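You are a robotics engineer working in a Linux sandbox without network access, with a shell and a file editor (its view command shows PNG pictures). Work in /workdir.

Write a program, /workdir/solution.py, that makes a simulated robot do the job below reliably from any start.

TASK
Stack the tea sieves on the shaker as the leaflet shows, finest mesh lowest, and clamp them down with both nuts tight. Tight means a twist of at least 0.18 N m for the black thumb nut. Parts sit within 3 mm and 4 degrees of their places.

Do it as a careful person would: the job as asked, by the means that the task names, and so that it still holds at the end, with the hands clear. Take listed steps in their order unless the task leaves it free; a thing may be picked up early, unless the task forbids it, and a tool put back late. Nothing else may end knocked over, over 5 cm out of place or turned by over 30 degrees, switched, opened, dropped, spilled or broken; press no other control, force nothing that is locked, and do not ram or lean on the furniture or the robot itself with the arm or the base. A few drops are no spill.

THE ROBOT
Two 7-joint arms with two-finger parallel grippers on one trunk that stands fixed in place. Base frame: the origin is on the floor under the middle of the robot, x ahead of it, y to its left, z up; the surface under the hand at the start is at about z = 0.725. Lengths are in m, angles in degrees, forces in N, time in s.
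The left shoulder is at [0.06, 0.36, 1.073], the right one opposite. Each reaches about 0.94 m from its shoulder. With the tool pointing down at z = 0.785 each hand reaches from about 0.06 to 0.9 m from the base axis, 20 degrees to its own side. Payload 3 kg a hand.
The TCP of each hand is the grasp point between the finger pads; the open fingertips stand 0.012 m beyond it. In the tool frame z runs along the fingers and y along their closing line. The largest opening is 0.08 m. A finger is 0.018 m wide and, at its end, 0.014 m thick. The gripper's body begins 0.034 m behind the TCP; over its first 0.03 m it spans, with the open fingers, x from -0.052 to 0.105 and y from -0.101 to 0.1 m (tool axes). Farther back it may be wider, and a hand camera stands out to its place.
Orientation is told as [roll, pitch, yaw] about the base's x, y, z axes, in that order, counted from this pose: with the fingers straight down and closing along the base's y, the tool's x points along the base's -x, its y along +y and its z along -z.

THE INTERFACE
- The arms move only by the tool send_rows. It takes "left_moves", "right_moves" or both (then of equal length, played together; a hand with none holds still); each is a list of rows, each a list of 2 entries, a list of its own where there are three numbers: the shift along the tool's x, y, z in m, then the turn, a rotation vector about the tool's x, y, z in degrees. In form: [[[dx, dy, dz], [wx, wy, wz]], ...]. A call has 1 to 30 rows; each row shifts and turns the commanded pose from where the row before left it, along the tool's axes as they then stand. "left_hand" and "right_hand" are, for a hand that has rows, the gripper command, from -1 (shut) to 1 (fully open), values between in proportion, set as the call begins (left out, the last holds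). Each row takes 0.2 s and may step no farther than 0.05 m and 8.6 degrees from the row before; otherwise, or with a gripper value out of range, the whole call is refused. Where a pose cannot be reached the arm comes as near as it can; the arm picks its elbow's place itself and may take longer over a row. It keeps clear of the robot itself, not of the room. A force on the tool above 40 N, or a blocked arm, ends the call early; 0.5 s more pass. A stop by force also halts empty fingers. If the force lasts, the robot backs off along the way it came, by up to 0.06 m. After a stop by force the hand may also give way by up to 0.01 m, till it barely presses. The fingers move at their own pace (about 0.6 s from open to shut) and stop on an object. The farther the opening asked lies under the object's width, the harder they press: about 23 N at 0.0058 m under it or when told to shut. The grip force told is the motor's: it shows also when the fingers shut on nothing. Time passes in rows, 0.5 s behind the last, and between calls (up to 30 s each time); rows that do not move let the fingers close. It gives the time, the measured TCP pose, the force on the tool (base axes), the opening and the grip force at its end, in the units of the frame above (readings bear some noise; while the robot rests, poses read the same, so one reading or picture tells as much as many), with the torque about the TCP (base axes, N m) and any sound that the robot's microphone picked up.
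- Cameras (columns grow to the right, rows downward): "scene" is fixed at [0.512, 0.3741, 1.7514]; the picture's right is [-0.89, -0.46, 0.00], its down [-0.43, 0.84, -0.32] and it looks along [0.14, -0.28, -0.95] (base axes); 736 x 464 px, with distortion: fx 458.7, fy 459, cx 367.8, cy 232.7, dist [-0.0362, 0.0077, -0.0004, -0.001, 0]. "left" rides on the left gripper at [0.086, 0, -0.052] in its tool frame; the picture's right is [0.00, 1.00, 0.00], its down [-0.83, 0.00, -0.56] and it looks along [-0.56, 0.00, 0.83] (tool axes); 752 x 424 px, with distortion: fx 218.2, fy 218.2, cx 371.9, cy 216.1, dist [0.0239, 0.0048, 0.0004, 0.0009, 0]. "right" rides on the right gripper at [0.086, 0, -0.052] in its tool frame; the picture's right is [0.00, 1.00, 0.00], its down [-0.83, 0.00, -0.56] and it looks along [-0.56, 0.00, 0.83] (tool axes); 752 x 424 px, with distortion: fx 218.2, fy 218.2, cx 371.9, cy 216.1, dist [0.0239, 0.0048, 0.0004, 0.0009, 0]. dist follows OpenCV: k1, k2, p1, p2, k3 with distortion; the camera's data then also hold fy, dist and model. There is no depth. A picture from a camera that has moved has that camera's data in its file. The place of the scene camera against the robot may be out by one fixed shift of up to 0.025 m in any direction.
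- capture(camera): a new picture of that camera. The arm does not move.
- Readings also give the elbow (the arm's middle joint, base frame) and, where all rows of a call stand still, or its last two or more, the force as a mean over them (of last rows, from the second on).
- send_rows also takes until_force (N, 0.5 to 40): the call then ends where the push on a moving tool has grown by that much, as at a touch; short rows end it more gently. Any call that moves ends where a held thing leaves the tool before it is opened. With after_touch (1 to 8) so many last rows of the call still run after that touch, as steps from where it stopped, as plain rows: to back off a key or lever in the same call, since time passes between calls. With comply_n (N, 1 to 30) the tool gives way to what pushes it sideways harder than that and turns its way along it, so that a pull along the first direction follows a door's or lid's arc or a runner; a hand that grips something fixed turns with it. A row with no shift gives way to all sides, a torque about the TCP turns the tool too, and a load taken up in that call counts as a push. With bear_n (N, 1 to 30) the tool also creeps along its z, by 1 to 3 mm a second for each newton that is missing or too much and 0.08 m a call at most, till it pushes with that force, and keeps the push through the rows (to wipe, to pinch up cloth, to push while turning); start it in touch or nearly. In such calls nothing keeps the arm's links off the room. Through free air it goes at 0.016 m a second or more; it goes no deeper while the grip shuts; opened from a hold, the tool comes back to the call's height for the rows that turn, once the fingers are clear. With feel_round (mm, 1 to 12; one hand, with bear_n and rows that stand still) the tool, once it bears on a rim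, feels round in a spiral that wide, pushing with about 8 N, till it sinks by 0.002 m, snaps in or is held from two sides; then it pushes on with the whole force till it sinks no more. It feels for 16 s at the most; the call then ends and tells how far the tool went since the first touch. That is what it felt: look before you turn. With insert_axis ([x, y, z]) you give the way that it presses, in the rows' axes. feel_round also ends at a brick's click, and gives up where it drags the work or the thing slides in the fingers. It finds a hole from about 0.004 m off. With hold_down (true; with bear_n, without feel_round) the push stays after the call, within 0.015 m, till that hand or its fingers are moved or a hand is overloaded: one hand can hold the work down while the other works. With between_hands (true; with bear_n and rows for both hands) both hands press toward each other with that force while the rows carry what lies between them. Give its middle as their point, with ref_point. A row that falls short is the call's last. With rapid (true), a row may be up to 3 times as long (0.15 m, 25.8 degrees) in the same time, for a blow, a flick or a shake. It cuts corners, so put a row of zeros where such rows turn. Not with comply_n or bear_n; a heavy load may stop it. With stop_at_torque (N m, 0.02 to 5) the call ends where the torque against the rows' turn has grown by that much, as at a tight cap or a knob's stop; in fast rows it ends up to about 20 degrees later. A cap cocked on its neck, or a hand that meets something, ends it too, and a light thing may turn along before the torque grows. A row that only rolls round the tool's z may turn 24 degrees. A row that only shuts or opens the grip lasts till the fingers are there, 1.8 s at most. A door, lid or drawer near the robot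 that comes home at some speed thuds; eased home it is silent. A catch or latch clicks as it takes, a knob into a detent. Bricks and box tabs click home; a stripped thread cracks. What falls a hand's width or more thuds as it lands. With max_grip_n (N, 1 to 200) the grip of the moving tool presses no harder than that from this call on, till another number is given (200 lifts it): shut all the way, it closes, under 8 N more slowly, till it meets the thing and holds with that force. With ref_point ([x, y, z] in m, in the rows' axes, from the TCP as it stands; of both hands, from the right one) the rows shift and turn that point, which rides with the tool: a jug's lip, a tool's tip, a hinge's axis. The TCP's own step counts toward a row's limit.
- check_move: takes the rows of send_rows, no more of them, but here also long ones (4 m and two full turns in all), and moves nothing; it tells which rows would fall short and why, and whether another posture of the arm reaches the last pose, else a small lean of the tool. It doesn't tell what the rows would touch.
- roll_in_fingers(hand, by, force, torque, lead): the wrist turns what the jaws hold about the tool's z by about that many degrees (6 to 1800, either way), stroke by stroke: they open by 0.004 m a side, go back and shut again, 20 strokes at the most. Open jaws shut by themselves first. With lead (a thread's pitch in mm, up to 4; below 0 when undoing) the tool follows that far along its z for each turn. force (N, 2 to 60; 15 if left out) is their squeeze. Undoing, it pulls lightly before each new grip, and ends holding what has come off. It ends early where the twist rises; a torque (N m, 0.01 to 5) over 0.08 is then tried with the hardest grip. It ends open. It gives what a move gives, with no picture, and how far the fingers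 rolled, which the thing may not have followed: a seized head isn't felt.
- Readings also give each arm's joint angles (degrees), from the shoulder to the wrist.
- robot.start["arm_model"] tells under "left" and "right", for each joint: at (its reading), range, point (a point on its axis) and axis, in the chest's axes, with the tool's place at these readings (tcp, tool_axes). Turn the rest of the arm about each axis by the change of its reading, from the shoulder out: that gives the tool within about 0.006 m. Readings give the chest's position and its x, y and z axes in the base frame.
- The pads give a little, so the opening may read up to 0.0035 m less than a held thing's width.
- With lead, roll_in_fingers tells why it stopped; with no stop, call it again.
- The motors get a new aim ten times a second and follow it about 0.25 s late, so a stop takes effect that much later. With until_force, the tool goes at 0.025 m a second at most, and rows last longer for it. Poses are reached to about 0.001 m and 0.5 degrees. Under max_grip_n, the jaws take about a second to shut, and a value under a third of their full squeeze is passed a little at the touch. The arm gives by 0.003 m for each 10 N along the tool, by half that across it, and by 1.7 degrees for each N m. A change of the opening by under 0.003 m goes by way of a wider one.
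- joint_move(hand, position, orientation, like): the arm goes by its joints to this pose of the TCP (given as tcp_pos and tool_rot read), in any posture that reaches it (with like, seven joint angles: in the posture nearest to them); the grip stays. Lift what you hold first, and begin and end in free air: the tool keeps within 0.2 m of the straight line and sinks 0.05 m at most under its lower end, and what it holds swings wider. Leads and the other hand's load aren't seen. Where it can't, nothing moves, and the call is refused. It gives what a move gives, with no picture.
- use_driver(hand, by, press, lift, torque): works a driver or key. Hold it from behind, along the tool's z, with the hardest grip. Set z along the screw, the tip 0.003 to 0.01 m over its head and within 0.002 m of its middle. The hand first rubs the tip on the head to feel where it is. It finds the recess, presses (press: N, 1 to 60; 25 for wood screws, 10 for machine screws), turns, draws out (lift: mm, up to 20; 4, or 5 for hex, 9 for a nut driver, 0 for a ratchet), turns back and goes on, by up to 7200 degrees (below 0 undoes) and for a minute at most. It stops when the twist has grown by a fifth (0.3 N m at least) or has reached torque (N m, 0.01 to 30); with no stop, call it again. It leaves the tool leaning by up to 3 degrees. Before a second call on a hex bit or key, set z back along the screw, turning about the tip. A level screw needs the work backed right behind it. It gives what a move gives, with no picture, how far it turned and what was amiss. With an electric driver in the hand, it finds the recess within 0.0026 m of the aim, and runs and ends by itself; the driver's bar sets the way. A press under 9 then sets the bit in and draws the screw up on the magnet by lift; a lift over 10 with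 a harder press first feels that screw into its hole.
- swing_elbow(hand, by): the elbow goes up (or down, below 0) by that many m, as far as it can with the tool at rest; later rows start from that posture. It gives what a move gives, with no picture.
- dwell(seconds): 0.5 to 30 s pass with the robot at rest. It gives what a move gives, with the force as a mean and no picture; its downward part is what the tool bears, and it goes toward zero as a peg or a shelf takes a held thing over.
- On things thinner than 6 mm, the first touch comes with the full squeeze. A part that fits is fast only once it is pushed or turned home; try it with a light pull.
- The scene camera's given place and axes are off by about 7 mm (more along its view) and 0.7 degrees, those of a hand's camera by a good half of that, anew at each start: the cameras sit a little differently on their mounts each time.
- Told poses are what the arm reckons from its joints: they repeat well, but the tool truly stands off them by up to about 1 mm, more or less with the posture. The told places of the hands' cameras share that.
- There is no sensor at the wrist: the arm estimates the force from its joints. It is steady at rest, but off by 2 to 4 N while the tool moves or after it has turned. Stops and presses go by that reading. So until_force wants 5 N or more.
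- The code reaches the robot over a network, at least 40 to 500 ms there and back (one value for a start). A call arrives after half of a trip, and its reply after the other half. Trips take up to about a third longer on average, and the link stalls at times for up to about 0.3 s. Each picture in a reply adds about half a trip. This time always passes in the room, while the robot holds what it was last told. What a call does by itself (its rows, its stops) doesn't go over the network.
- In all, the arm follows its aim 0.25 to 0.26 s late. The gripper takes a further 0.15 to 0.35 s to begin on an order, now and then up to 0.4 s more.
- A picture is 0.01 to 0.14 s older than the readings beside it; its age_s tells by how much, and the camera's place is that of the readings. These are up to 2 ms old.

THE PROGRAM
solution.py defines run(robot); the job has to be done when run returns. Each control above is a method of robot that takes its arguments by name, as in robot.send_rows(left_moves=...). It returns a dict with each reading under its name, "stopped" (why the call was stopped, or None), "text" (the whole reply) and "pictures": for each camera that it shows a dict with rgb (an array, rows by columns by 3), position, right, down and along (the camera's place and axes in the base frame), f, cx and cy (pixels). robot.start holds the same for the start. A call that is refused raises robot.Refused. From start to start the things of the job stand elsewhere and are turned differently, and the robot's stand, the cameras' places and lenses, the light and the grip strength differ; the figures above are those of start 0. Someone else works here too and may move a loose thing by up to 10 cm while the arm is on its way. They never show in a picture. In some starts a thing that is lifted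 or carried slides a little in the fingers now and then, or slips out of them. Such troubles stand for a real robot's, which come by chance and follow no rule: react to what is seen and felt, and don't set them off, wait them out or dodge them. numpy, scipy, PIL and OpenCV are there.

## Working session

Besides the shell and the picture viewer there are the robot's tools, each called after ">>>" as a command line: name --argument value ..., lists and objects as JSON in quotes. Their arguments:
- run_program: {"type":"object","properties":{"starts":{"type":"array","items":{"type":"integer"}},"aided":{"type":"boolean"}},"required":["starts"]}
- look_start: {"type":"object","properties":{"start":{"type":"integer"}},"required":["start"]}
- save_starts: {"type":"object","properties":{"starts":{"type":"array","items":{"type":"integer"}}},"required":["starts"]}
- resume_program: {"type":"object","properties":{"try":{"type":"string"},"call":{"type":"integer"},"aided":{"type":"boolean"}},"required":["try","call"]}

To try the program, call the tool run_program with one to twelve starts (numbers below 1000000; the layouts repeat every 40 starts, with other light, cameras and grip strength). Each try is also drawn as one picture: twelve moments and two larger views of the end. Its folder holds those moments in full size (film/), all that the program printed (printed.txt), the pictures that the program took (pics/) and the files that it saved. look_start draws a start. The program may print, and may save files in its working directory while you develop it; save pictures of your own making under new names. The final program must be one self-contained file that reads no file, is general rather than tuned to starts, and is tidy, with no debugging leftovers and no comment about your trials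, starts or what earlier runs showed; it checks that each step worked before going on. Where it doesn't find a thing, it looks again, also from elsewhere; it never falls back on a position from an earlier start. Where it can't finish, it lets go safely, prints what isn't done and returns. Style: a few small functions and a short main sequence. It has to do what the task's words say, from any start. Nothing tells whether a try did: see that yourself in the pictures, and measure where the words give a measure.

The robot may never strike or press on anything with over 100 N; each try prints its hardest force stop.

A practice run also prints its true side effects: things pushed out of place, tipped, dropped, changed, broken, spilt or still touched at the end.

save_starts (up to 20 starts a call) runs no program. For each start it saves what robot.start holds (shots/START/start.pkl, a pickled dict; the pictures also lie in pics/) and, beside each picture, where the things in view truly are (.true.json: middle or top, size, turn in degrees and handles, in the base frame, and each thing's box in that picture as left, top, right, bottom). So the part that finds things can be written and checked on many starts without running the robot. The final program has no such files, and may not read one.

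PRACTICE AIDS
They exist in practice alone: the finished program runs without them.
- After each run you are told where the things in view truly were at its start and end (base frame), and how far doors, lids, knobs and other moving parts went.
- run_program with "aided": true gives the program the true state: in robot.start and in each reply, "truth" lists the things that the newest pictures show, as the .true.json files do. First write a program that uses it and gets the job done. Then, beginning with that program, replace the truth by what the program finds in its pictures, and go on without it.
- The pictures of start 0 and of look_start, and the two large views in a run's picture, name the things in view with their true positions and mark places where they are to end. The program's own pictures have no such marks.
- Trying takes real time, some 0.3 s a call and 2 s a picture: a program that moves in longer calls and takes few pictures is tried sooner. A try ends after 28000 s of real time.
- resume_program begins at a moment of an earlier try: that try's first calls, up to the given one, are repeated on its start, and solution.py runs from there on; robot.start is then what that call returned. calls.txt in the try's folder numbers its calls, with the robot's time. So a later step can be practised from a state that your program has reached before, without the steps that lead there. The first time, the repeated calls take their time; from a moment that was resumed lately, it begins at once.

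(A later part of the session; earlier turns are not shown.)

```bash
cd /workdir; cat src/a_geom.py src/b_world.py src/c_arm.py
```

```text
"""Stacks the tea sieves on the shaker and clamps them down with the bar and both thumb nuts."""
from collections import namedtuple
from contextlib import suppress
from dataclasses import dataclass, field
from operator import itemgetter

import cv2
import numpy as np
from scipy.ndimage import maximum_filter
from scipy.spatial.transform import Rotation

# ---------------------------------------------------------------- the kit (m)

TABLE_Z, BOARD_Z, BASE_Z, ROD_TOP = 0.724, 0.732, 0.768, 0.974
ROD_Y, ROD_R = 0.076, 0.0036
BOARD_CENTRE, BOARD_HALF = np.array([-0.05, 0.0]), np.array([0.15, 0.368])
SIEVE_STEP, PITCH, THREAD_RUN = 0.030, 0.00125, 0.0078
UP = np.array([0.0, 0.0, 1.0])


class Trouble(Exception):
    """A step did not work out."""


# ---------------------------------------------------------------- poses

def unit(v):
    return v / np.maximum(np.linalg.norm(v, axis=-1, keepdims=True), 1e-12)


def dot(a, b):
    return (a * b).sum(-1, keepdims=True)


def pose(position=(0, 0, 0), turn=(0, 0, 0)):
    """4x4 poses from positions and rotation vectors (degrees), broadcast together."""
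    position, turn = np.broadcast_arrays(np.asarray(position, float), np.asarray(turn, float))
    out = np.zeros(position.shape[:-1] + (4, 4))
    out[..., :3, :3] = Rotation.from_rotvec(np.radians(turn.reshape(-1, 3))).as_matrix().reshape(out.shape[:-2] + (3, 3))
    out[..., :3, 3], out[..., 3, 3] = position, 1
    return out


def spun(degrees, axis=UP):
    return pose(turn=np.multiply.outer(degrees, axis))


def inverse(poses):
    return np.linalg.inv(poses)


def apply(poses, points):
    return points @ np.swapaxes(poses[..., :3, :3], -1, -2) + poses[..., None, :3, 3]


def turn_of(poses):
    return np.degrees(Rotation.from_matrix(poses[..., :3, :3]).as_rotvec())


def tilt_of(poses):
    return np.degrees(np.arccos(np.clip(poses[..., 2, 2], -1, 1)))


def moved(poses, shift):
    return pose(shift) @ poses


def swing(a, b):
    """The shortest rotation vector that turns direction a into direction b."""
    return unit(np.cross(a, b)) * np.degrees(np.arccos(np.clip(a @ b, -1, 1)))


DOWN = spun(180, (0, 1, 0))


# ---------------------------------------------------------------- the parts and the room

# The edges that a thing shows. Circles are (x, y, z, radius, side), walls (x, y, foot, top, radius), lines their two ends.
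Shape = namedtuple("Shape", "circles walls lines", defaults=((), (), ()))
NEAR, ALL, FAR = 1, 0, -1


def rectangle(x, y, z):
    corners = [(x, y, z), (-x, y, z), (-x, -y, z), (x, -y, z)]
    return list(zip(corners, corners[1:] + corners[:1]))


SHAKER_SHAPE = Shape([(0, 0, 0.005, 0.0558, FAR), (0, 0, 0, 0.0558, NEAR), (0, 0, 0.005, 0.0495, NEAR), (0, 0, 0, 0.0495, FAR)]
                     + [(0, y, ROD_TOP - BASE_Z, 0.003, ALL) for y in (ROD_Y, -ROD_Y)],
                     [(0, y, 0.01, ROD_TOP - BASE_Z, ROD_R) for y in (ROD_Y, -ROD_Y)], rectangle(0.0703, 0.10, -0.0033))
LEAFLET_SHAPE = Shape(lines=[(a[::-1], b[::-1]) for a, b in rectangle(0.16, 0.21, -0.003)])
SIEVE_SHAPE = Shape([(0, 0, 0.038, 0.0533, ALL), (0, 0, 0.037, 0.049, ALL), (0, 0, 0.0078, 0.0533, NEAR)], [(0, 0, 0.008, 0.038, 0.0533)])
LID_SHAPE = Shape([(0, 0, 0.011, 0.0529, FAR), (0, 0, 0.0096, 0.0527, NEAR), (0, 0, 0.0287, 0.0198, ALL), (0, 0, 0.011, 0.0198, NEAR)],
                  [(0, 0, 0.012, 0.028, 0.0198)])
BAR_SHAPE = Shape([(x, 0, 0.01, 0.0049, ALL) for x in (ROD_Y, -ROD_Y)], (), rectangle(0.092, 0.014, 0.01) + rectangle(0.092, 0.014, 0)
                  + [(a, a[:2] + (0.01,)) for a, _ in rectangle(0.092, 0.014, 0)])
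NUT_SHAPE = Shape([(0, 0, 0.016, 0.0152, ALL), (0, 0, 0.006, 0.0159, ALL), (0, 0, 0.016, 0.004, ALL), (0, 0, 0, 0.004, ALL),
                   (0, 0, 0, 0.0075, ALL)], [(0, 0, 0.006, 0.015, 0.016)])
HUES = {"blue": 215, "green": 123, "yellow": 48, "red": 4}


@dataclass(frozen=True)
class Kind:
    """A sort of part. Its frame lies at the middle of its foot; solids are (height of the centre, half sizes or radius and half height)."""
    shape: Shape
    solids: tuple
    patch: tuple
    holds: tuple
    leans: tuple
    width: tuple
    opening: float
    lead_in: float
    is_round: bool = True


SIEVE = Kind(SIEVE_SHAPE, solids=((0.019, (0.053, 0.019)),), patch=(0.051, 0, 0.027), holds=((0, 0.051, 0.024), (0, -0.051, 0.024)),
             leans=(0, 10, 20, 30), width=(0.001, 0.009), opening=0.024, lead_in=0.008)
LID = Kind(LID_SHAPE, solids=((0.0055, (0.053, 0.0055)), (0.02, (0.02, 0.009))), patch=(0.012, 0, 0.028), holds=((0, 0, 0.020),),
           leans=(0, 10, 20, 30), width=(0.034, 0.044), opening=0.056, lead_in=0.008)
BAR = Kind(BAR_SHAPE, solids=((0.005, (0.092, 0.014, 0.005)),), patch=(0.009, 0, 0.01),
           holds=((0, 0, 0.009), (0.025, 0, 0.009), (-0.025, 0, 0.009)),
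           leans=(0, 10, 20, 30), width=(0.023, 0.032), opening=0.038, lead_in=0.027, is_round=False)
NUT = Kind(NUT_SHAPE, solids=((0.011, (0.0155, 0.005)), (0.003, (0.0075, 0.003))), patch=(0.009, 0, 0.013), holds=((0, 0, 0.012),),
           leans=(0, 10, 15, 20, 25, 30, 35, 40, 45), width=(0.026, 0.035), opening=0.043, lead_in=0.010)


@dataclass(eq=False)
class Part:
    """A part, its seat in the shaker's frame, and where it was last seen."""
    name: str
    kind: Kind
    colour: str
    seat: np.ndarray
    pose: np.ndarray = None
    lost: bool = True
    seated: bool = False
    turned: float = 0.0
    tight: bool = False

    @property
    def sunk(self):
        """How far a nut has gone down its thread."""
        return min(self.turned * PITCH / 360, THREAD_RUN)

    @property
    def place(self):
        return moved(self.seat, -UP * self.sunk)


def kit():
    """The parts in the leaflet's order: the pan, then the sieves from the finest mesh up, the lid, the bar and the nuts."""
    parts = [Part("pan", SIEVE, "steel", np.eye(4))]
    parts += [Part(f"{colour} sieve", SIEVE, colour, pose((0, 0, i * SIEVE_STEP))) for i, colour in enumerate(HUES, 1)]
    parts += [Part("lid", LID, "black", pose((0, 0, 0.150))), Part("clamp bar", BAR, "steel", pose((0, 0, 0.179), (0, 0, 90)))]
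    return parts + [Part(f"{side} nut", NUT, "black", pose((0, y, 0.196))) for side, y in (("left", ROD_Y), ("right", -ROD_Y))]


def solids_of(kind, at):
    return [(at @ pose((0, 0, z)), np.array(half)) for z, half in kind.solids]


def room_round(shaker):
    """The table and the board, then what stands round them, as boxes."""
    boxes = [((0, 0, TABLE_Z - 0.5), (2, 2, 0.5)), ((*BOARD_CENTRE, TABLE_Z), (*BOARD_HALF, BOARD_Z - TABLE_Z)),
             ((-0.03, -0.56, TABLE_Z), (0.19, 0.145, 0.04)), ((0.35, -0.58, TABLE_Z), (0.18, 0.16, 0.18)),
             ((0.1, 0.84, 1), (0.3, 0.2, 1))]
    return [(pose(shaker[:3, 3] * (1, 1, 0) + centre), np.array(half)) for centre, half in boxes]


def shaker_solids(shaker):
    rig = [((0, 0, -0.0195), (0.07, 0.10, 0.0165)), ((0, 0, -0.0015), (0.056, 0.0015))]
    rig += [((0, y, 0.103), (ROD_R, 0.103)) for y in (ROD_Y, -ROD_Y)]
    return [(shaker @ pose(centre), np.array(half)) for centre, half in rig]


def distance(solids, points):
    """The signed distance from each point to the nearest solid."""
    best = np.full(points.shape[:-1], np.inf, np.float32)
    points = points.astype(np.float32)
    for at, half in solids:
        x, y, z = np.moveaxis((points - at[:3, 3].astype(np.float32)) @ at[:3, :3].astype(np.float32), -1, 0)
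        over = [np.abs(c) - np.float32(h) for c, h in zip((x, y, z) if len(half) == 3 else (np.hypot(x, y), z), half)]
        outside = np.sqrt(sum(np.maximum(o, 0) ** 2 for o in over))
        best = np.minimum(best, outside + np.minimum(np.maximum.reduce(over), 0))
    return best


def balls_of(kind):
    """Balls (x, y, z, radius) that fill the rim of a part."""
    z, (size, *_, radius) = kind.solids[0]
    if not kind.is_round:
        return np.array([(x, y, z, radius) for x in np.linspace(-0.087, 0.087, 19) for y in (-0.009, 0.009)])
    angles = np.arange(0, 2 * np.pi, radius / size * 0.7)
    return np.array([((size - radius) * np.cos(a), (size - radius) * np.sin(a), z, radius) for a in angles])


def gaps(solids, poses, balls):
    return (distance(solids, apply(poses, balls[:, :3])) - balls[:, 3]).min(-1)


# ---------------------------------------------------------------- the arms

UPPER_ARM, FOREARM, FOREARM_BEND = 0.3266, 0.3928, 0.2116
MOUNT = np.array([[0, -0.8273, -0.5618, 0.086], [1, 0, 0, 0], [0, -0.5618, 0.8273, -0.052], [0, 0, 0, 1]])
FOREARM_BALLS = np.array([(0, 0, 0.052), (0, 0.04, 0.054), (0, 0.078, 0.054), (0.05, 0.092, 0.036), (0.09, 0.088, 0.035),
                          (0.13, 0.08, 0.036), (0.17, 0.05, 0.048), (0.22, 0, 0.06), (0.28, 0, 0.06)])
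Posture = namedtuple("Posture", "elbow wrist fore inward roll room")


def hand_balls(sign):
    """Balls that cover the gripper's body, its camera and the wrist, in the tool frame."""
    body = [(0, y, -h, r) for h, r in ((0.055, 0.023), (0.082, 0.031)) for y in np.linspace(r - 0.103, 0.103 - r, 9)]
    body += [(x, y, -0.043, 0.009) for x in (-0.011, 0.011) for y in (-0.093, 0.093)]
    camera = [(x, 0, -0.065, 0.024) for x in (-0.034, 0.05, 0.091)]
    wrist = [(0, 0, -h, 0.047) for h in (0.13, 0.17, 0.21, 0.25, 0.28)] + [(0, sign * 0.06, -0.13, 0.036)]
    return np.array(body + camera + wrist)


def finger_balls(opening):
    """Balls that cover the fingers, in the tool frame."""
    back = ((0.004, 0.008), (0.010, 0.008), (0.013, 0), (0.016, -0.007), (0.019, -0.014), (0.022, -0.021), (0.022, -0.03))
    half = np.array([(x, opening / 2 + y, z, 0.004) for x in (-0.005, 0.005) for y, z in back])
    return np.vstack([half, half * (1, -1, 1, 1)])


class Arm:
    """One arm: its readings, a model of its links with the elbow up, and its plain moves."""

    def __init__(self, robot, side):
        self.robot, self.side = robot, side
        self.sign = 1 if side == "left" else -1
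        self.shoulder = np.array([0.06, 0.36 * self.sign, 1.073])
        self.camera_fix = np.eye(4)
        self.load = self.in_hand = None
        self.take(robot.start)

    def take(self, reply):
        self.reply = reply
        self.pose = pose(self.read("tcp_pos")) @ DOWN
        self.pose[:3, :3] = Rotation.from_euler("xyz", self.read("tool_rot"), degrees=True).as_matrix() @ DOWN[:3, :3]
        self.opening, self.roll = float(self.read("opening")), float(self.read("joint angles")[6])
        return reply

    def read(self, name):
        return np.array(self.reply[f"{self.side}_{name}"])

    def posture(self, poses):
        """Where the links lie at these tool poses, the wrist's roll, and the room to the joints' limits (below 0: out of reach)."""
        tcp, axis = poses[..., :3, 3], poses[..., :3, 2]
        fore = outward = unit((tcp - self.shoulder) * (1, 1, 0))
        for _ in range(4):
            lead = fore + 0.15 * outward
            offset = unit(lead - dot(lead, axis) * axis)
            wrist = tcp - 0.207 * axis - 0.088 * offset
            span = np.linalg.norm(wrist - self.shoulder, axis=-1, keepdims=True)
            along = (wrist - self.shoulder) / span
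            above = unit(UP - dot(UP, along) * along)
            angle = np.arccos(np.clip((FOREARM ** 2 + span ** 2 - UPPER_ARM ** 2) / (2 * FOREARM * span), -1, 1))
            fore = np.cos(angle + FOREARM_BEND) * along - np.sin(angle + FOREARM_BEND) * above
        roll = self.sign * np.degrees(np.arctan2(-dot(offset, poses[..., :3, 1]), -dot(offset, poses[..., :3, 0])))[..., 0]
        roll = (roll + 225) % 360 - 225
        room = np.minimum.reduce([0.708 - span[..., 0], span[..., 0] - 0.235, (144 - np.abs(roll + 45)) / 500,
                                  (dot(fore, offset)[..., 0] + 0.02) / 4])
        elbow = wrist - FOREARM * (np.cos(angle) * along - np.sin(angle) * above)
        return Posture(elbow, wrist, fore, self.sign * np.cross(axis, offset), roll, room)

    def clearance(self, solids, poses):
        """The smallest gap between the solids and the hand, wrist or forearm."""
        arm = self.posture(poses)
        links = arm.wrist[..., None, :] + FOREARM_BALLS[:, :2] @ np.stack([-arm.fore, arm.inward], -2)
        return np.minimum((distance(solids, links) - FOREARM_BALLS[:, 2]).min(-1) - 0.012,
                          gaps(solids, poses, hand_balls(self.sign)) - 0.003)

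    def line(self, start, goal, step=0.035, turn=8.0, roll=None):
        """Poses along a straight move; the wrist rolls the way that its joint allows."""
        tip = swing(start[:3, 2], goal[:3, 2])
        spin = turn_of(inverse(pose(turn=tip) @ start) @ goal)[2]
        roll = self.posture(start).roll if roll is None else roll
        spin += 360 * np.round((self.sign * (roll - self.posture(goal).roll) - spin) / 360)
        shift = goal[:3, 3] - start[:3, 3]
        count = int(max(np.linalg.norm(shift) / step, np.hypot(np.linalg.norm(tip), spin) / turn)) + 1
        share = np.arange(1, count + 1) / count
        poses = spun(share, tip) @ start @ spun(share * spin)
        poses[:, :3, 3] = start[:3, 3] + np.outer(share, shift)
        return poses

    def play(self, poses, opening=None, start=None, **options):
        """Runs through the poses, counted from start or from where the tool is; returns why it was stopped, or None."""
        steps = inverse(np.concatenate([[self.pose if start is None else start], poses[:-1]])) @ poses
        rows = [[step[:3, 3].tolist(), turn.tolist()] for step, turn in zip(steps, turn_of(steps))]
        if opening is not None:
            options[f"{self.side}_hand"] = opening / 0.04 - 1
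        for first in range(0, len(rows), 30):
            if self.take(self.robot.send_rows(**{f"{self.side}_moves": rows[first:first + 30]}, **options))["stopped"]:
                break
        if self.load and ("left the tool" in str(self.reply["stopped"]) or self.opening < self.load.kind.width[0]):
            self.load.pose, self.load.lost, self.load = self.pose @ self.in_hand, True, None
            raise Trouble("it slipped out of the fingers")
        return self.reply["stopped"]

    def slide(self, goal, step=0.02, **options):
        return self.play(self.line(self.pose, goal, step), **options)

    def settle(self, goal):
        """Goes to the goal, and once more if friction left the tool off it."""
        self.slide(goal)
        if np.linalg.norm(goal[:3, 3] - self.pose[:3, 3]) > 0.0007:
            self.slide(goal)

    def is_at(self, goal):
        return np.linalg.norm(goal[:3, 3] - self.pose[:3, 3]) < 0.006 and np.linalg.norm(turn_of(inverse(goal) @ self.pose)) < 3

    def grip(self, opening, **options):
        self.play(np.array([self.pose]), opening, **options)

    def rest(self):
        self.take(self.robot.dwell(seconds=0.5))

    def press(self, **options):
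        """Bears straight down on what is under the tool."""
        self.play(np.array([self.pose] * 3), bear_n=8, insert_axis=(-UP @ self.pose[:3, :3]).tolist(), **options)

    def raise_elbow(self):
        if np.linalg.norm(self.read("elbow") - self.posture(self.pose).elbow) > 0.05:
            self.take(self.robot.swing_elbow(hand=self.side, by=0.3))
```

```bash
cd /workdir; cat src/d_plan.py src/e_view.py
```

```text
# ---------------------------------------------------------------- planning

APPROACH = 0.035
HOVER = 0.025
SAFE_GAP = 0.012
EASES = [(rise, roll) for rise in (0, 0.003, 0.0065) for roll in (0, -10, 10)]


@dataclass
class Plan:
    """One carry or shove: the arm, the tool's pose at the part, and the part's and the tool's pose at the goal."""
    cost: float
    arm: Arm
    pick: np.ndarray
    goal: np.ndarray
    place: np.ndarray


@dataclass
class Cell:
    """What is known of the workplace; balked holds the tool poses that were tried and not reached."""
    robot: object
    arms: list
    parts: list = field(default_factory=kit)
    room: list = field(default_factory=list)
    shaker: np.ndarray = None
    leaflet: np.ndarray = None
    balked: list = field(default_factory=list)

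    def things(self, without=None, stacked=False, shaker=None):
        """The shaker, the leaflet and the parts as solids; with stacked, as they will be once the sieves and the lid are on."""
        shaker = self.shaker if shaker is None else shaker
        solids = shaker_solids(shaker) + [(self.leaflet, np.array([0.003, 0.21, 0.16]))] * (self.leaflet is not None)
        for part in self.parts:
            if part is not without and not part.lost:
                solids += solids_of(part.kind, shaker @ part.place if part.seated or stacked and part.kind in (SIEVE, LID) else part.pose)
        return solids

    def solids(self, without=None, stacked=False):
        """Everything to keep clear of; while a part is lost, that takes in a layer all over the table."""
        layer = [(pose(TABLE_Z * UP), np.array([2, 2, 0.07]))] * any(part.lost for part in self.parts)
        return self.room + layer + self.things(without, stacked)

    def other(self, arm):
        return self.arms[1 - self.arms.index(arm)]


def holds_of(kind, rise=0.0, roll=0.0):
    """Tool poses in the part's frame: a row for each hold and lean, a column for each turn of the part."""
    holds = []
    for point in kind.holds:
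        for lean in sorted({*kind.leans, *(-a for a in kind.leans)}):
            raised = np.add(point, UP * (rise + 0.003 * abs(np.sin(np.radians(lean)))))
            holds.append(pose(raised, (roll, 0, 0)) @ spun(lean, (0, 1, 0)) @ DOWN @ pose((0, 0, -0.005)))
    return spun(np.arange(0, 360, 10 if kind.is_round else 180)) @ np.array(holds)[:, None]


def backed_off(tools, by):
    """The tool drawn back, as nearly upward as the fingers allow."""
    closing = tools[..., :3, 1]
    return moved(tools, unit(UP - dot(UP, closing) * closing) * by)


def pose_costs(cell, arm, solids, tools, opening, approach):
    """How awkward each tool pose is, with the way down to it; infinite where it is out of reach or touches something."""
    way = np.stack([tools, backed_off(tools, approach)], -3)
    room = arm.posture(way).room.min(-1)
    costs = np.full(room.shape, np.inf)
    way, spare = way[room > 0], room[room > 0]
    gap = arm.clearance(solids, way).min(-1)
    tips = gaps(solids, way, finger_balls(opening)).min(-1)
    cost = (np.interp(gap, (-0.005, 0, 0.025), (3.8, 1.5, 0)) + np.interp(tips, (-0.0005, 0.0015, 0.005), (2, 0.5, 0))
            + np.interp(spare, (0, 0.01, 0.035), (1.2, 0.6, 0)) + (180 - tilt_of(way[:, 0])) / 40)
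    for balked in cell.balked:
        cost += 3 * (np.abs(way[:, 0] - balked) * (1, 1, 1, 10) < 0.3).all((1, 2))
    costs[room > 0] = np.where((gap > -0.005) & (tips > -0.0005), cost, np.inf)
    return costs


def plans_for(cell, solids, kind, start, goal, rise=0.0, roll=0.0):
    """Ways to carry a part from start to goal in one hand, the least awkward first."""
    at_start, at_goal, plans = start @ holds_of(kind, rise, roll), goal @ holds_of(kind, rise), []
    for arm in cell.arms:
        picks = pose_costs(cell, arm, solids, at_start, kind.opening, APPROACH)
        for row in np.flatnonzero(np.isfinite(picks).any(1)):
            places = pose_costs(cell, arm, solids, at_goal[row], kind.opening, kind.lead_in + HOVER)
            first, last = arm.posture(at_start[row]).roll[:, None], arm.posture(at_goal[row]).roll
            total = picks[row][:, None] + places + np.abs(first - last) / 1500 + (np.abs(first + 45) + np.abs(last + 45)) / 2000
            i, j = np.unravel_index(total.argmin(), total.shape)
            off_centre = abs((inverse(start) @ at_start[row, 0])[0, 3]) * (not kind.is_round)
            cost = total[i, j] + 20 * off_centre + 100 * rise + abs(roll) / 20 - 0.2 * arm.sign * (start[1, 3] + goal[1, 3])
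            if np.isfinite(cost):
                plans.append(Plan(cost, arm, at_start[row, i], goal, at_goal[row, j]))
    return sorted(plans, key=lambda plan: plan.cost)


def first_routed(cell, part, plans):
    """The first plan for which there is also a way to the part and on to the goal."""
    for plan in plans[:12]:
        arm, lifted = plan.arm, backed_off(plan.pick, APPROACH)
        hover = moved(plan.place, UP * (part.kind.lead_in + HOVER))
        load = np.vstack([finger_balls(part.kind.width[1]), load_balls(part.kind, inverse(plan.place) @ plan.goal)])
        if (route(cell, arm, cell.solids(part), parked(arm), lifted, finger_balls(part.kind.opening))
                and route(cell, arm, cell.solids(part), lifted, hover, load)):
            return plan
    return None


def plans_to_seat(cell, part, start):
    return plans_for(cell, cell.solids(part, stacked=part.kind in (BAR, NUT)), part.kind, start, cell.shaker @ part.seat)


def lies_free(cell, part, spots, margin):
    """At which of these poses the part lies wholly on the board, this far from all else."""
    balls = balls_of(part.kind)
    extent = np.abs(apply(spots, balls[:, :3])[..., :2] - cell.shaker[:2, 3] - BOARD_CENTRE) + balls[:, 3:]
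    return (extent < BOARD_HALF - margin / 2).all((1, 2)) & (gaps(cell.room[2:] + cell.things(part), spots, balls) > margin)


def free_spots(cell, part):
    """Flat places on the board with room round them, the handiest first."""
    grid = np.mgrid[-0.124:0.13:0.02, -0.32:0.33:0.04].reshape(2, -1).T + cell.shaker[:2, 3] + BOARD_CENTRE
    turns = spun([90] if part.kind.is_round else [90, 45, 0, 135])
    spots = (pose(np.c_[grid, np.full(len(grid), BOARD_Z)])[:, None] @ turns).reshape(-1, 4, 4)
    spots = spots[lies_free(cell, part, spots, 0.015)]
    from_front = np.linalg.norm(spots[:, :2, 3] - cell.shaker[:2, 3] - (-0.17, 0), axis=1)
    return spots[np.argsort(from_front + 0.5 * np.linalg.norm(spots[:, :2, 3] - part.pose[:2, 3], axis=1))]


def relay_plan(cell, part):
    """A way to lay the part on a free spot from which it can go to its seat, or None."""
    solids, spots = cell.solids(part), []
    for spot in free_spots(cell, part)[:80]:
        spots += [(onward.cost + 0.03 * len(spots), spot) for onward in plans_to_seat(cell, part, spot)[:1]]
        if len(spots) == 10:
            break
    spots = [spot for _, spot in sorted(spots, key=lambda entry: entry[0])]
    eases = [(plan.cost, ease) for ease in EASES for plan in plans_for(cell, solids, part.kind, part.pose, part.pose, *ease)[:1]]
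    for _, ease in sorted(eases) + [(0, ease) for ease in EASES]:
        for spot in spots[:4]:
            plan = first_routed(cell, part, plans_for(cell, solids, part.kind, part.pose, spot, *ease))
            if plan:
                return plan
    return None


def shove_plan(cell, part):
    """A straight push with shut fingers to where the part is easier to lift, or None; the bar goes only lengthwise."""
    kind, solids, plans = part.kind, cell.solids(part), []
    leaning = spun([90, -90])[:, None] @ spun([0, 15, -15, 30, -30], (0, 1, 0)) @ DOWN
    for turn in spun(np.arange(0, 360, 45 if kind.is_round else 180)):
        way = unit((part.pose @ turn)[:3, 0] * (1, 1, 0))
        behind = part.pose[:3, 3] * (1, 1, 0) - way * (kind.solids[0][1][0] + 0.024) + UP * (BOARD_Z + 0.016)
        tools = pose(behind, np.degrees(np.arctan2(way[1], way[0])) * UP) @ leaning.reshape(-1, 4, 4)
        for length in (0.04, 0.08, 0.12, 0.16):
            steps = np.outer(np.linspace(0, length, 9), way)
            if not lies_free(cell, part, moved(part.pose, steps[1:]), -0.002).all():
                break
            goal = moved(part.pose, steps[-1])
            for lift in plans_for(cell, solids, kind, goal, goal)[:1]:
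                for arm in cell.arms:
                    costs = pose_costs(cell, arm, solids, moved(tools, steps[:, None]), 0, APPROACH).max(0)
                    tool = tools[costs.argmin()]
                    plans.append(Plan(costs.min() + lift.cost + 5 * length, arm, tool, goal, moved(tool, way * (length + 0.01))))
    return min((plan for plan in plans if np.isfinite(plan.cost)), key=lambda plan: plan.cost, default=None)


def parked(arm):
    return pose((0.34, 0.45 * arm.sign, 1.22), (0, 0, -45 * arm.sign)) @ DOWN


def load_balls(kind, in_hand):
    balls = balls_of(kind)
    return np.c_[apply(in_hand, balls[:, :3]), balls[:, 3]]


def route(cell, arm, solids, start, goal, balls, roll=None):
    """Stops for a way from start to goal that keeps the arm and the balls in its hand clear, as low as may be; or None."""
    def gap(poses):
        return np.minimum(arm.clearance(solids, poses), gaps(solids, poses, balls))

    def is_free(a, b, margin):
        key = a.tobytes(), b.tobytes()
        if key not in known:
            way = arm.line(a, b, 0.012, 4, roll if a is start else None)
            known[key] = arm.posture(way).room.min() > least_room and gap(way).min() > margin
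        return known[key]

    ends, known = np.array([start, goal]), {}
    margins, least_room = np.minimum(gap(ends), SAFE_GAP) - 0.005, min(arm.posture(ends).room.min(), 0) - 0.004
    vias = [None] + [cell.shaker[:2, 3] + (-0.17, y) for y in (0, 0.15 * arm.sign)] + [arm.shoulder[:2] + (0.42, 0)]
    exits = [[(by, moved(end, by * way)) for way in (UP, -end[:3, 2])[:1 + (end[2, 2] > -0.98)]
              for by in np.arange(0.04, 1.16 - end[2, 3], 0.04)] for end in (start, goal)]
    options = [(up + down + 0.1 * (via is not None), first, via, last)
               for up, first in [(0, start)] + exits[0] for down, last in [(0, goal)] + exits[1] for via in vias]
    for _, first, via, last in sorted(options, key=lambda option: option[0]):
        middle = [first] + ([] if via is None else [moved(last, np.r_[via - last[:2, 3], 0])]) + [last]
        if ((first is start or is_free(start, first, margins[0])) and (last is goal or is_free(last, goal, margins[1]))
                and all(is_free(a, b, SAFE_GAP) for a, b in zip(middle, middle[1:]))):
            return middle[first is start:] + [goal] * (last is not goal)
    return None


def viewpoint(cell, arm, target, reach, yaw):
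    """A free tool pose from which the camera sees the target from this far, turned about as asked; or None."""
    yaws = np.arange(-180, 180, 15)
    tools = spun(yaws)[:, None] @ spun(np.arange(-40, 41, 10), (0, 1, 0)) @ DOWN
    sight = tools[..., :3, :3] @ (-0.47, 0, 0.883)
    tools[..., :3, 3] = target - sight * reach - tools[..., :3, :3] @ MOUNT[:3, 3]
    solids = cell.solids()
    costs = pose_costs(cell, arm, solids, tools, arm.opening, 0.01) + np.abs((yaws[:, None] - yaw + 180) % 360 - 180) / 60
    costs += 3 * (distance(solids, target - sight[..., None, :] * np.arange(0.05, reach, 0.01)[:, None]).min(-1) < 0.01)
    costs[np.minimum(arm.clearance(solids, tools), gaps(solids, tools, finger_balls(arm.opening))) < 0.02] = np.inf
    return tools.reshape(-1, 4, 4)[costs.argmin()] if np.isfinite(costs.min()) else None


def stroke_plan(cell, nut):
    """The best stroke for turning a nut down its rod: the arm, the tool's first pose in the nut's frame, and the sweep."""
    holds, best = holds_of(NUT)[:, ::-1], (-np.inf, None, None, 0)
    for arm in cell.arms:
        tools = moved(cell.shaker @ nut.seat @ holds, -0.007 * UP)
        costs, rolls = pose_costs(cell, arm, cell.solids(nut), tools, NUT.opening, APPROACH), arm.posture(tools).roll
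        for row, first in zip(*np.nonzero(costs < 2.2)):
            cost, roll = np.roll(costs[row], -first), np.roll(rolls[row], -first)
            count = np.argmin(np.r_[(cost < 2.2) & (np.abs(np.diff(roll, prepend=roll[0])) < 40), False])
            if count > 8 and np.log(count) - cost[:count].mean() > best[0]:
                best = (np.log(count) - cost[:count].mean(), arm, holds[row, first], 10 * (count - 1))
    if best[1] is None:
        raise Trouble("no hand has room to turn it")
    return best[1:]


# ---------------------------------------------------------------- pictures, and fitting shapes to their edges

def sample(image, pixels):
    return cv2.remap(image, pixels.astype(np.float32), None, cv2.INTER_LINEAR)


def slopes_of(image, blur):
    """The change of each colour along the columns and along the rows."""
    image = cv2.GaussianBlur(image, (0, 0), blur)
    return [cv2.Sobel(image, cv2.CV_32F, dx, 1 - dx, ksize=1, scale=0.5) for dx in (1, 0)]


def hidden(solids, eye, points):
    """Which points a solid hides from the eye."""
    out = np.zeros(len(points), bool)
    for at, half in solids:
        local, size = inverse(at), half - 0.0007
        start = apply(local, eye[None])[0]
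        way = apply(local, points) - start + 1e-9
        if len(half) == 3:
            middle, spread = -start / way, size / np.abs(way)
        else:
            square = (way[:, :2] ** 2).sum(1)
            nearest = -way[:, :2] @ start[:2] / square
            chord = np.sqrt(np.maximum(nearest ** 2 - (start[:2] @ start[:2] - size[0] ** 2) / square, 0))
            middle, spread = np.c_[nearest, -start[2] / way[:, 2]], np.c_[chord, size[1] / np.abs(way[:, 2])]
        out |= np.maximum((middle - spread).max(1), 0) < np.minimum((middle + spread).min(1), 1)
    return out


def outline(shape, eye, spacing):
    """Points on a shape's edges as seen from the eye, and the edges' directions there."""
    points, ways, lines = [], [], list(shape.lines)
    for *centre, radius, side in shape.circles:
        turns = spun(np.linspace(0, 360, int(2 * np.pi * radius / spacing) + 10, endpoint=False))
        rim = centre + radius * turns[:, :3, 0]
        keep = side * dot(turns[:, :3, 0], eye - rim)[:, 0] >= 0
        points.append(rim[keep])
        ways.append(turns[keep, :3, 1])
    for x, y, foot, top, radius in shape.walls:
        off = eye[:2] - (x, y)
        for sign in (1, -1) * bool(np.hypot(*off) > radius):
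            angle = np.arctan2(off[1], off[0]) + sign * np.arccos(radius / np.hypot(*off))
            lines.append([(x + radius * np.cos(angle), y + radius * np.sin(angle), z) for z in (foot, top)])
    for a, b in np.array(lines):
        count = int(np.linalg.norm(b - a) / spacing) + 1
        points.append(a + np.outer((np.arange(count) + 0.5) / count, b - a))
        ways.append(np.tile(unit(b - a), (count, 1)))
    return np.vstack(points), np.vstack(ways)


class View:
    """A picture from a hand's camera, taken at rest."""

    def __init__(self, arm):
        arm.rest()
        self.arm, self.tool, self.opening = arm, arm.pose, arm.opening
        self.picture = arm.robot.capture(camera=arm.side)["pictures"][arm.side]
        self.told = np.eye(4)
        self.told[:3] = np.transpose([self.picture[key] for key in ("right", "down", "along", "position")])
        self.image = np.sqrt(np.float32(self.picture["rgb"] / np.percentile(self.picture["rgb"], 90) + 0.05))
        self.slopes = slopes_of(self.image, 0.7)

    @property
    def camera(self):
        return self.told @ self.arm.camera_fix

    def pixels(self, points, camera):
        """Where the points show in the picture; the camera's pose is given in the points' frame."""
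        seen, lens = apply(inverse(camera), points), self.picture
        x, y = np.moveaxis(np.clip(seen[..., :2] / np.maximum(seen[..., 2:], 1e-4), -3, 3), -1, 0)
        k1, k2, p1, p2, k3 = lens.get("dist", np.zeros(5))
        r2 = x * x + y * y
        gain = 1 + r2 * (k1 + r2 * (k2 + r2 * k3))
        return np.stack([lens["f"] * (x * gain + 2 * p1 * x * y + p2 * (r2 + 2 * x * x)) + lens["cx"] - 0.5,
                         lens.get("fy", lens["f"]) * (y * gain + 2 * p2 * x * y + p1 * (r2 + 2 * y * y)) + lens["cy"] - 0.5], -1)

    def shows(self, points, solids=()):
        """Which points lie in the picture, clear of the hand and the solids."""
        pixels = self.pixels(points, self.camera)
        hand = [(self.tool @ pose((0, 0, -0.06)), np.array([0.022, 0.11, 0.027]))]
        for sign in (1, -1):
            finger = self.tool @ pose((0, sign * self.opening / 2, 0))
            hand += [(finger @ pose((0, sign * 0.0075, 0)), np.array([0.011, 0.0085, 0.014])),
                     (finger @ pose((0, sign * 0.018, -0.02), (sign * 25, 0, 0)), np.array([0.013, 0.011, 0.024]))]
        inside = ((pixels > 3) & (pixels < np.array(self.image.shape[1::-1]) - 4)).all(1)
        return inside & ~hidden([*hand, *solids], self.camera[:3, 3], points)

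    def edges_across(self, pixels, normals, offsets):
        """The strength, up to 1, of the edges that cross each normal at these offsets."""
        spots = pixels[:, None] + offsets[:, None] * normals[:, None]
        along = normals[:, None, ::-1] * (1, -1)
        gx, gy = (sum(sample(slope, spots + k * along) for k in (-1.5, 0, 1.5)) / 3 for slope in self.slopes)
        nx, ny = normals.T[:, :, None, None]
        across, aslant = np.linalg.norm(gx * nx + gy * ny, axis=2), np.linalg.norm(gx * ny - gy * nx, axis=2)
        peaks = (across == maximum_filter(across, (1, 7))) * np.maximum(across - 1.5 * aslant - 0.004, 0)
        return peaks / (peaks + 0.015)


def measure(views, shapes, solids, placing, params, spread):
    """For the visible edge points: how far each moves across its edge for each parameter's spread, and the edges round it."""
    rates, profiles = [], []
    for view in views:
        cameras = np.array([placing(view, p) for p in np.vstack([params, params + 0.01 * np.diag(spread)])])
        at = view.camera @ inverse(cameras[0])
        points, ways = [], []
        for offset, shape in shapes:
            eye = apply(inverse(offset), cameras[:1, :3, 3])[0]
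            rim, way = outline(shape, eye, np.linalg.norm(eye) / 50)
            points.append(apply(offset, rim))
            ways.append(way @ offset[:3, :3].T)
        points, ways = np.vstack(points), np.vstack(ways)
        keep = view.shows(apply(at, points), solids(at))
        if keep.any():
            pixels = view.pixels(points[keep], cameras)
            normals = unit(view.pixels(points[keep] + 1e-4 * ways[keep], cameras[0]) - pixels[0])[:, ::-1] * (1, -1)
            rates.append(100 * ((pixels[1:] - pixels[0]) * normals).sum(-1).T)
            profiles.append(view.edges_across(pixels[0], normals, OFFSETS))
    return (np.vstack(rates), np.vstack(profiles)) if rates else (np.zeros((0, len(spread))), np.zeros((0, len(OFFSETS))))


OFFSETS = np.arange(-40, 40.1, 1 / 3)


def widest_fit(rates, profiles, start, blur):
    """The step, in spreads, that brings the most edge points onto edges; found by evolution."""
    support = cv2.dilate(profiles, np.ones((1, 3)))
    support = np.minimum(cv2.GaussianBlur(support, (0, 1), 3 * blur) * 2.5 * blur, 1)
    rows = np.arange(len(rates))[:, None]

    def merit(steps):
        columns = np.clip(np.rint(3 * rates @ steps.T).astype(int) + len(OFFSETS) // 2, 0, len(OFFSETS) - 1)
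        return support[rows, columns].mean(0) - 0.008 * ((steps + start) ** 2).sum(1)

    random = np.random.default_rng(0)
    steps = random.normal(size=(200, len(start))) * np.linspace(0, 1.3, 200)[:, None]
    merits = merit(steps)
    for _ in range(45):
        lead, a, b = steps[random.choice(np.argsort(merits)[-50:], 200)], random.permutation(steps), random.permutation(steps)
        trials = lead + random.uniform(0.1, 0.8, (200, 1)) * (a - b)
        gains = np.maximum(merit(trials) - merits, 0)
        steps, merits = np.where(gains[:, None] > 0, trials, steps), merits + gains
    return steps[merits.argmax()]


def nearest_fit(rates, profiles, start):
    """The step, in spreads, that lays the edge points on the edges next to them, and the share that find one."""
    step, near = np.zeros(len(start)), np.abs(OFFSETS) < 8
    for blur in np.geomspace(1.6, 0.6, 10):
        weights = profiles[:, near] * np.exp(-0.5 * ((OFFSETS[near] - (rates @ step)[:, None]) / blur) ** 2)
        found = weights.sum(1)
        pull = (rates.T * np.minimum(found, 1)) * min(1, 60 / len(rates)) / 0.5 ** 2
        step = np.linalg.solve(pull @ rates + np.eye(len(step)), pull @ (weights @ OFFSETS[near] / (found + 1e-9)) - start)
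    close = np.exp(-0.5 * (OFFSETS[near] - (rates @ step)[:, None]) ** 2)
    return step, (profiles[:, near] * close).max(1).sum() / (len(rates) + 5)


def fit(views, shapes, solids, placing, spread, fewest=12):
    """Parameters, each about as large as its spread, that lay the shapes on the pictures' edges; and how well they do.

    placing(view, parameters) is the camera's pose in the shapes' frame; solids(pose of that frame) may hide edges.
    """
    spread, scaled, support = np.array(spread, float), np.zeros(len(spread)), 0
    for blur in (2.0, 1.2, None, None):
        rates, profiles = measure(views, shapes, solids, placing, scaled * spread, spread)
        if len(rates) < fewest:
            return scaled * spread, 0
        step, support = (widest_fit(rates, profiles, scaled, blur), 0) if blur else nearest_fit(rates, profiles, scaled)
        scaled += step
    return scaled * spread, support
```

```bash
cd /workdir; cat src/f_see.py
```

```text
# ---------------------------------------------------------------- finding things

GRID = 0.002
BORNE_OUT = 0.3
BY_SUPPORT = itemgetter(0)


def nudged(at, params, pivot=0.0):
    """The pose shifted along its own axes, and turned about a point this far up its z."""
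    return at @ pose(pivot * UP + params[:3], params[3:6]) @ pose(-pivot * UP)


def slid(at, params):
    """The pose shifted and turned in the level."""
    return pose(at[:3, 3] + (params[0], params[1], 0), params[2] * UP) @ pose(-at[:3, 3]) @ at


def plan_of(view, points):
    """The picture laid out on a level grid of points: its edges' doubled directions, and where it tells anything."""
    flat = points.reshape(-1, 3)
    gx, gy = slopes_of(sample(view.image, view.pixels(points, view.camera)), 0.8)
    seen = view.shows(flat) & (unit(view.camera[:3, 3] - flat)[:, 2] > 0.5)
    seen = cv2.erode(seen.reshape(points.shape[:2]).astype(np.float32), np.ones((3, 3)))
    xx, yy, xy = (gx * gx).sum(2), (gy * gy).sum(2), (gx * gy).sum(2)
    return np.dstack([xx - yy, 2 * xy, xx + yy + 0.03 ** 2]) * (seen / (xx + yy + 0.03 ** 2))[..., None]


def candidates(views, shape, foot, level, corner, size, turns, count):
    """The likeliest places of a shape that stands at this height, by those of its edges that lie at this level."""
    x, y = np.meshgrid(*(np.arange(low, low + extent, GRID) for low, extent in zip(corner, size)))
    plan = sum(plan_of(view, np.dstack([x, y, np.full(x.shape, foot + level)])) for view in views)
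    plan = cv2.GaussianBlur(plan[..., :2] / (plan[..., 2:] + 0.3), (0, 0), 1.0)
    points, ways = outline(shape, 5 * UP, GRID)
    keep, scores = (np.abs(points[:, 2] - level) < 0.006) & (ways[:, 2] == 0), []
    for turn in spun(turns):
        columns, rows = np.rint(apply(turn, points[keep])[:, :2] / GRID).astype(int).T + 65
        dx, dy = apply(turn, ways[keep])[:, :2].T
        kernel = np.zeros((131, 131, 2), np.float32)
        np.add.at(kernel, (rows, columns), np.c_[dy * dy - dx * dx, -2 * dx * dy])
        scores.append(sum(cv2.filter2D(plan[..., i].copy(), -1, kernel[..., i], borderType=cv2.BORDER_CONSTANT) for i in (0, 1)))
    best, which = np.max(scores, 0), np.argmax(scores, 0)
    peaks = np.argwhere(best == maximum_filter(best, 15))
    peaks = peaks[np.argsort(-best[tuple(peaks.T)])[:count]]
    return [pose((x[i, j], y[i, j], foot), UP * turns[which[i, j]]) for i, j in peaks]


def find_shaker(views):
    """The bare shaker's pose, from the picture that shows it best, or None."""
    def fitted(view, guess):
        params, support = fit([view], [(np.eye(4), SHAKER_SHAPE)], shaker_solids,
                              lambda view, p: inverse(slid(guess, p)) @ view.camera, (0.008, 0.008, 4))
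        return support, slid(guess, params)

    fits = [fitted(view, guess) for view in views
            for guess in candidates([view], SHAKER_SHAPE, BASE_Z, 0.002, (0.2, -0.6), (0.9, 1.3), np.arange(-40, 41, 8), 2)]
    support, at = max(fits, key=BY_SUPPORT)
    return at if support > BORNE_OUT else None


def calibrate(cell, arm, views):
    """Finds how the arm's camera sits on its mount, and the shaker's place, from pictures of the bare shaker."""
    for _ in range(2):
        params, support = fit(views, [(np.eye(4), SHAKER_SHAPE)], shaker_solids,
                              lambda view, p: inverse(slid(cell.shaker, p[6:])) @ view.camera @ pose(p[:3], p[3:6]),
                              (0.005, 0.005, 0.009, 0.5, 0.5, 0.5, 0.008, 0.008, 1.5))
        arm.camera_fix, cell.shaker = arm.camera_fix @ pose(params[:3], params[3:6]), slid(cell.shaker, params[6:])
    return support


def track_shaker(cell, part, view):
    """Sets the shaker's place right by a near picture, if that shows enough of what the part is to go into."""
    under = [other for other in cell.parts if other.seated] if part.kind in (SIEVE, LID) else []
    shapes = [(np.eye(4), SHAKER_SHAPE)] + [(other.place, other.kind.shape) for other in under]
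    params, support = fit([view], shapes, lambda at: cell.things(shaker=at),
                          lambda view, p: inverse(nudged(cell.shaker, p, part.seat[2, 3])) @ view.camera,
                          (0.0012, 0.0012, 0.001, 0.2, 0.2, 0.25), fewest=70)
    if support > 0.45:
        cell.shaker = nudged(cell.shaker, params * (1, 1, 0, 0, 0, 1))
    return support


def find_leaflet(cell, views):
    """The leaflet leans on its stand behind the shaker; where it can't be made out, it is taken to be as near as can be."""
    def stand(offset):
        return pose((*(cell.shaker[:2, 3] + offset), 0.857)) @ spun(35, (0, 1, 0))

    def fitted(guess):
        params, support = fit(views, [(np.eye(4), LEAFLET_SHAPE)], lambda at: shaker_solids(cell.shaker),
                              lambda view, p: inverse(slid(guess, p)) @ view.camera, (0.025, 0.04, 9))
        return support, slid(guess, params)

    support, at = max((fitted(stand((0.265, aside))) for aside in (-0.06, 0.02, 0.1)), key=BY_SUPPORT)
    return at if support > 0.25 else stand((0.22, 0.02))


def fit_part(cell, part, guess, views, shift, turn):
    """How well the pictures bear out the part within about this shift and turn of the guess, and its pose."""
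    kind, others = part.kind, cell.things(part)
    pivot, spread = kind.solids[0][0], (shift, shift, 0.7 * shift, turn if kind.is_round else turn / 4, turn, 0.1 if kind.is_round else 3)
    params, support = fit(views, [(np.eye(4), kind.shape)], lambda at: others + solids_of(kind, at),
                          lambda view, p: inverse(nudged(guess, p, pivot)) @ view.camera, spread)
    return support, nudged(guess, params, pivot)


def spot(cell, part, guess, views):
    """The part's pose from near pictures, or None if it does not lie about as guessed; a poor fit is tried from other tilts."""
    best, sway = fit_part(cell, part, guess, views, 0.004, 5), 28 if part.kind is NUT else 6
    for turn in [(0, sway), (0, -sway)] + [(sway, 0), (-sway, 0)] * part.kind.is_round + [(180, 0)] * (part.kind is NUT):
        if best[0] < 0.62:
            support, at = fit_part(cell, part, nudged(guess, (0, 0, 0, *turn, 0), part.kind.solids[0][0]), views, 0.004, 0.6 * sway)
            best = max(best, (support - 0.03, at), key=BY_SUPPORT)
    spot.last = best[0]
    return best[1] if best[0] > 0.36 else None


def best_views(cell, views, point):
    """The pictures that show the point from nearest and steepest."""
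    seeing = [view for view in views if view.shows(point[None], cell.things())[0]]
    return sorted(seeing, key=lambda view: np.sum((view.camera[:3, 3] - point) ** 2) / (view.camera[2, 3] - point[2]))[:4]


def colour_of(kind, at, views):
    """The name of the colour that a part of this kind shows at this pose."""
    points = apply(at, spun(np.arange(0, 360, 6))[:, :3, :3] @ kind.patch)
    colours = np.vstack([sample(view.image ** 2 - 0.05, view.pixels(points, view.camera)[None])[0, view.shows(points)] for view in views])
    hue, saturation, value = cv2.cvtColor(np.median(colours, 0)[None, None], cv2.COLOR_RGB2HSV)[0, 0] if len(colours) else (0, 0, 1)
    colour_of.last = (hue, saturation, value)
    if kind in (LID, NUT) and value < 0.48:
        return "black"
    return min(HUES, key=lambda name: abs((HUES[name] - hue + 180) % 360 - 180)) if saturation > 0.3 else "steel"


def sightings(cell, part, views, ledges):
    """The pose and colour of all that the pictures show in the part's shape, on the table or on these ledges of the shaker."""
    kind, middle, found = part.kind, cell.shaker[:2, 3], []
    level, turns = kind.shape.circles[0][2], [0] if kind.is_round else np.arange(0, 180, 5)
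    guesses = candidates(views, kind.shape, BOARD_Z - 0.002, level, middle - (0.34, 0.6), (0.66, 1.28), turns, 8)
    for ledge in ledges:
        guesses += candidates(views, kind.shape, ledge, level, middle - (0.14, 0.17), (0.28, 0.34), turns, 3)
    for guess in guesses:
        seeing = best_views(cell, views, guess[:3, 3] + level * UP)
        support, at = fit_part(cell, part, guess, seeing, 0.005, 15 if kind is NUT else 7)
        if support > BORNE_OUT:
            found.append((support, at, colour_of(kind, at, seeing)))
    return [entry[1:] for entry in sorted(found, key=BY_SUPPORT, reverse=True)]


def find_parts(cell, views, ledges=()):
    """Finds those of the lost parts that the pictures show."""
    for kind in (LID, SIEVE, BAR, NUT):
        wanted = [part for part in cell.parts if part.lost and part.kind is kind]
        for at, colour in sightings(cell, wanted[0], views, ledges) if wanted else ():
            part = next((part for part in wanted if part.lost and part.colour == colour), None)
            if part and distance(cell.things(), at[:3, 3] + kind.solids[0][0] * at[:3, 2]) > -0.002:
                part.pose, part.lost = at, False
```

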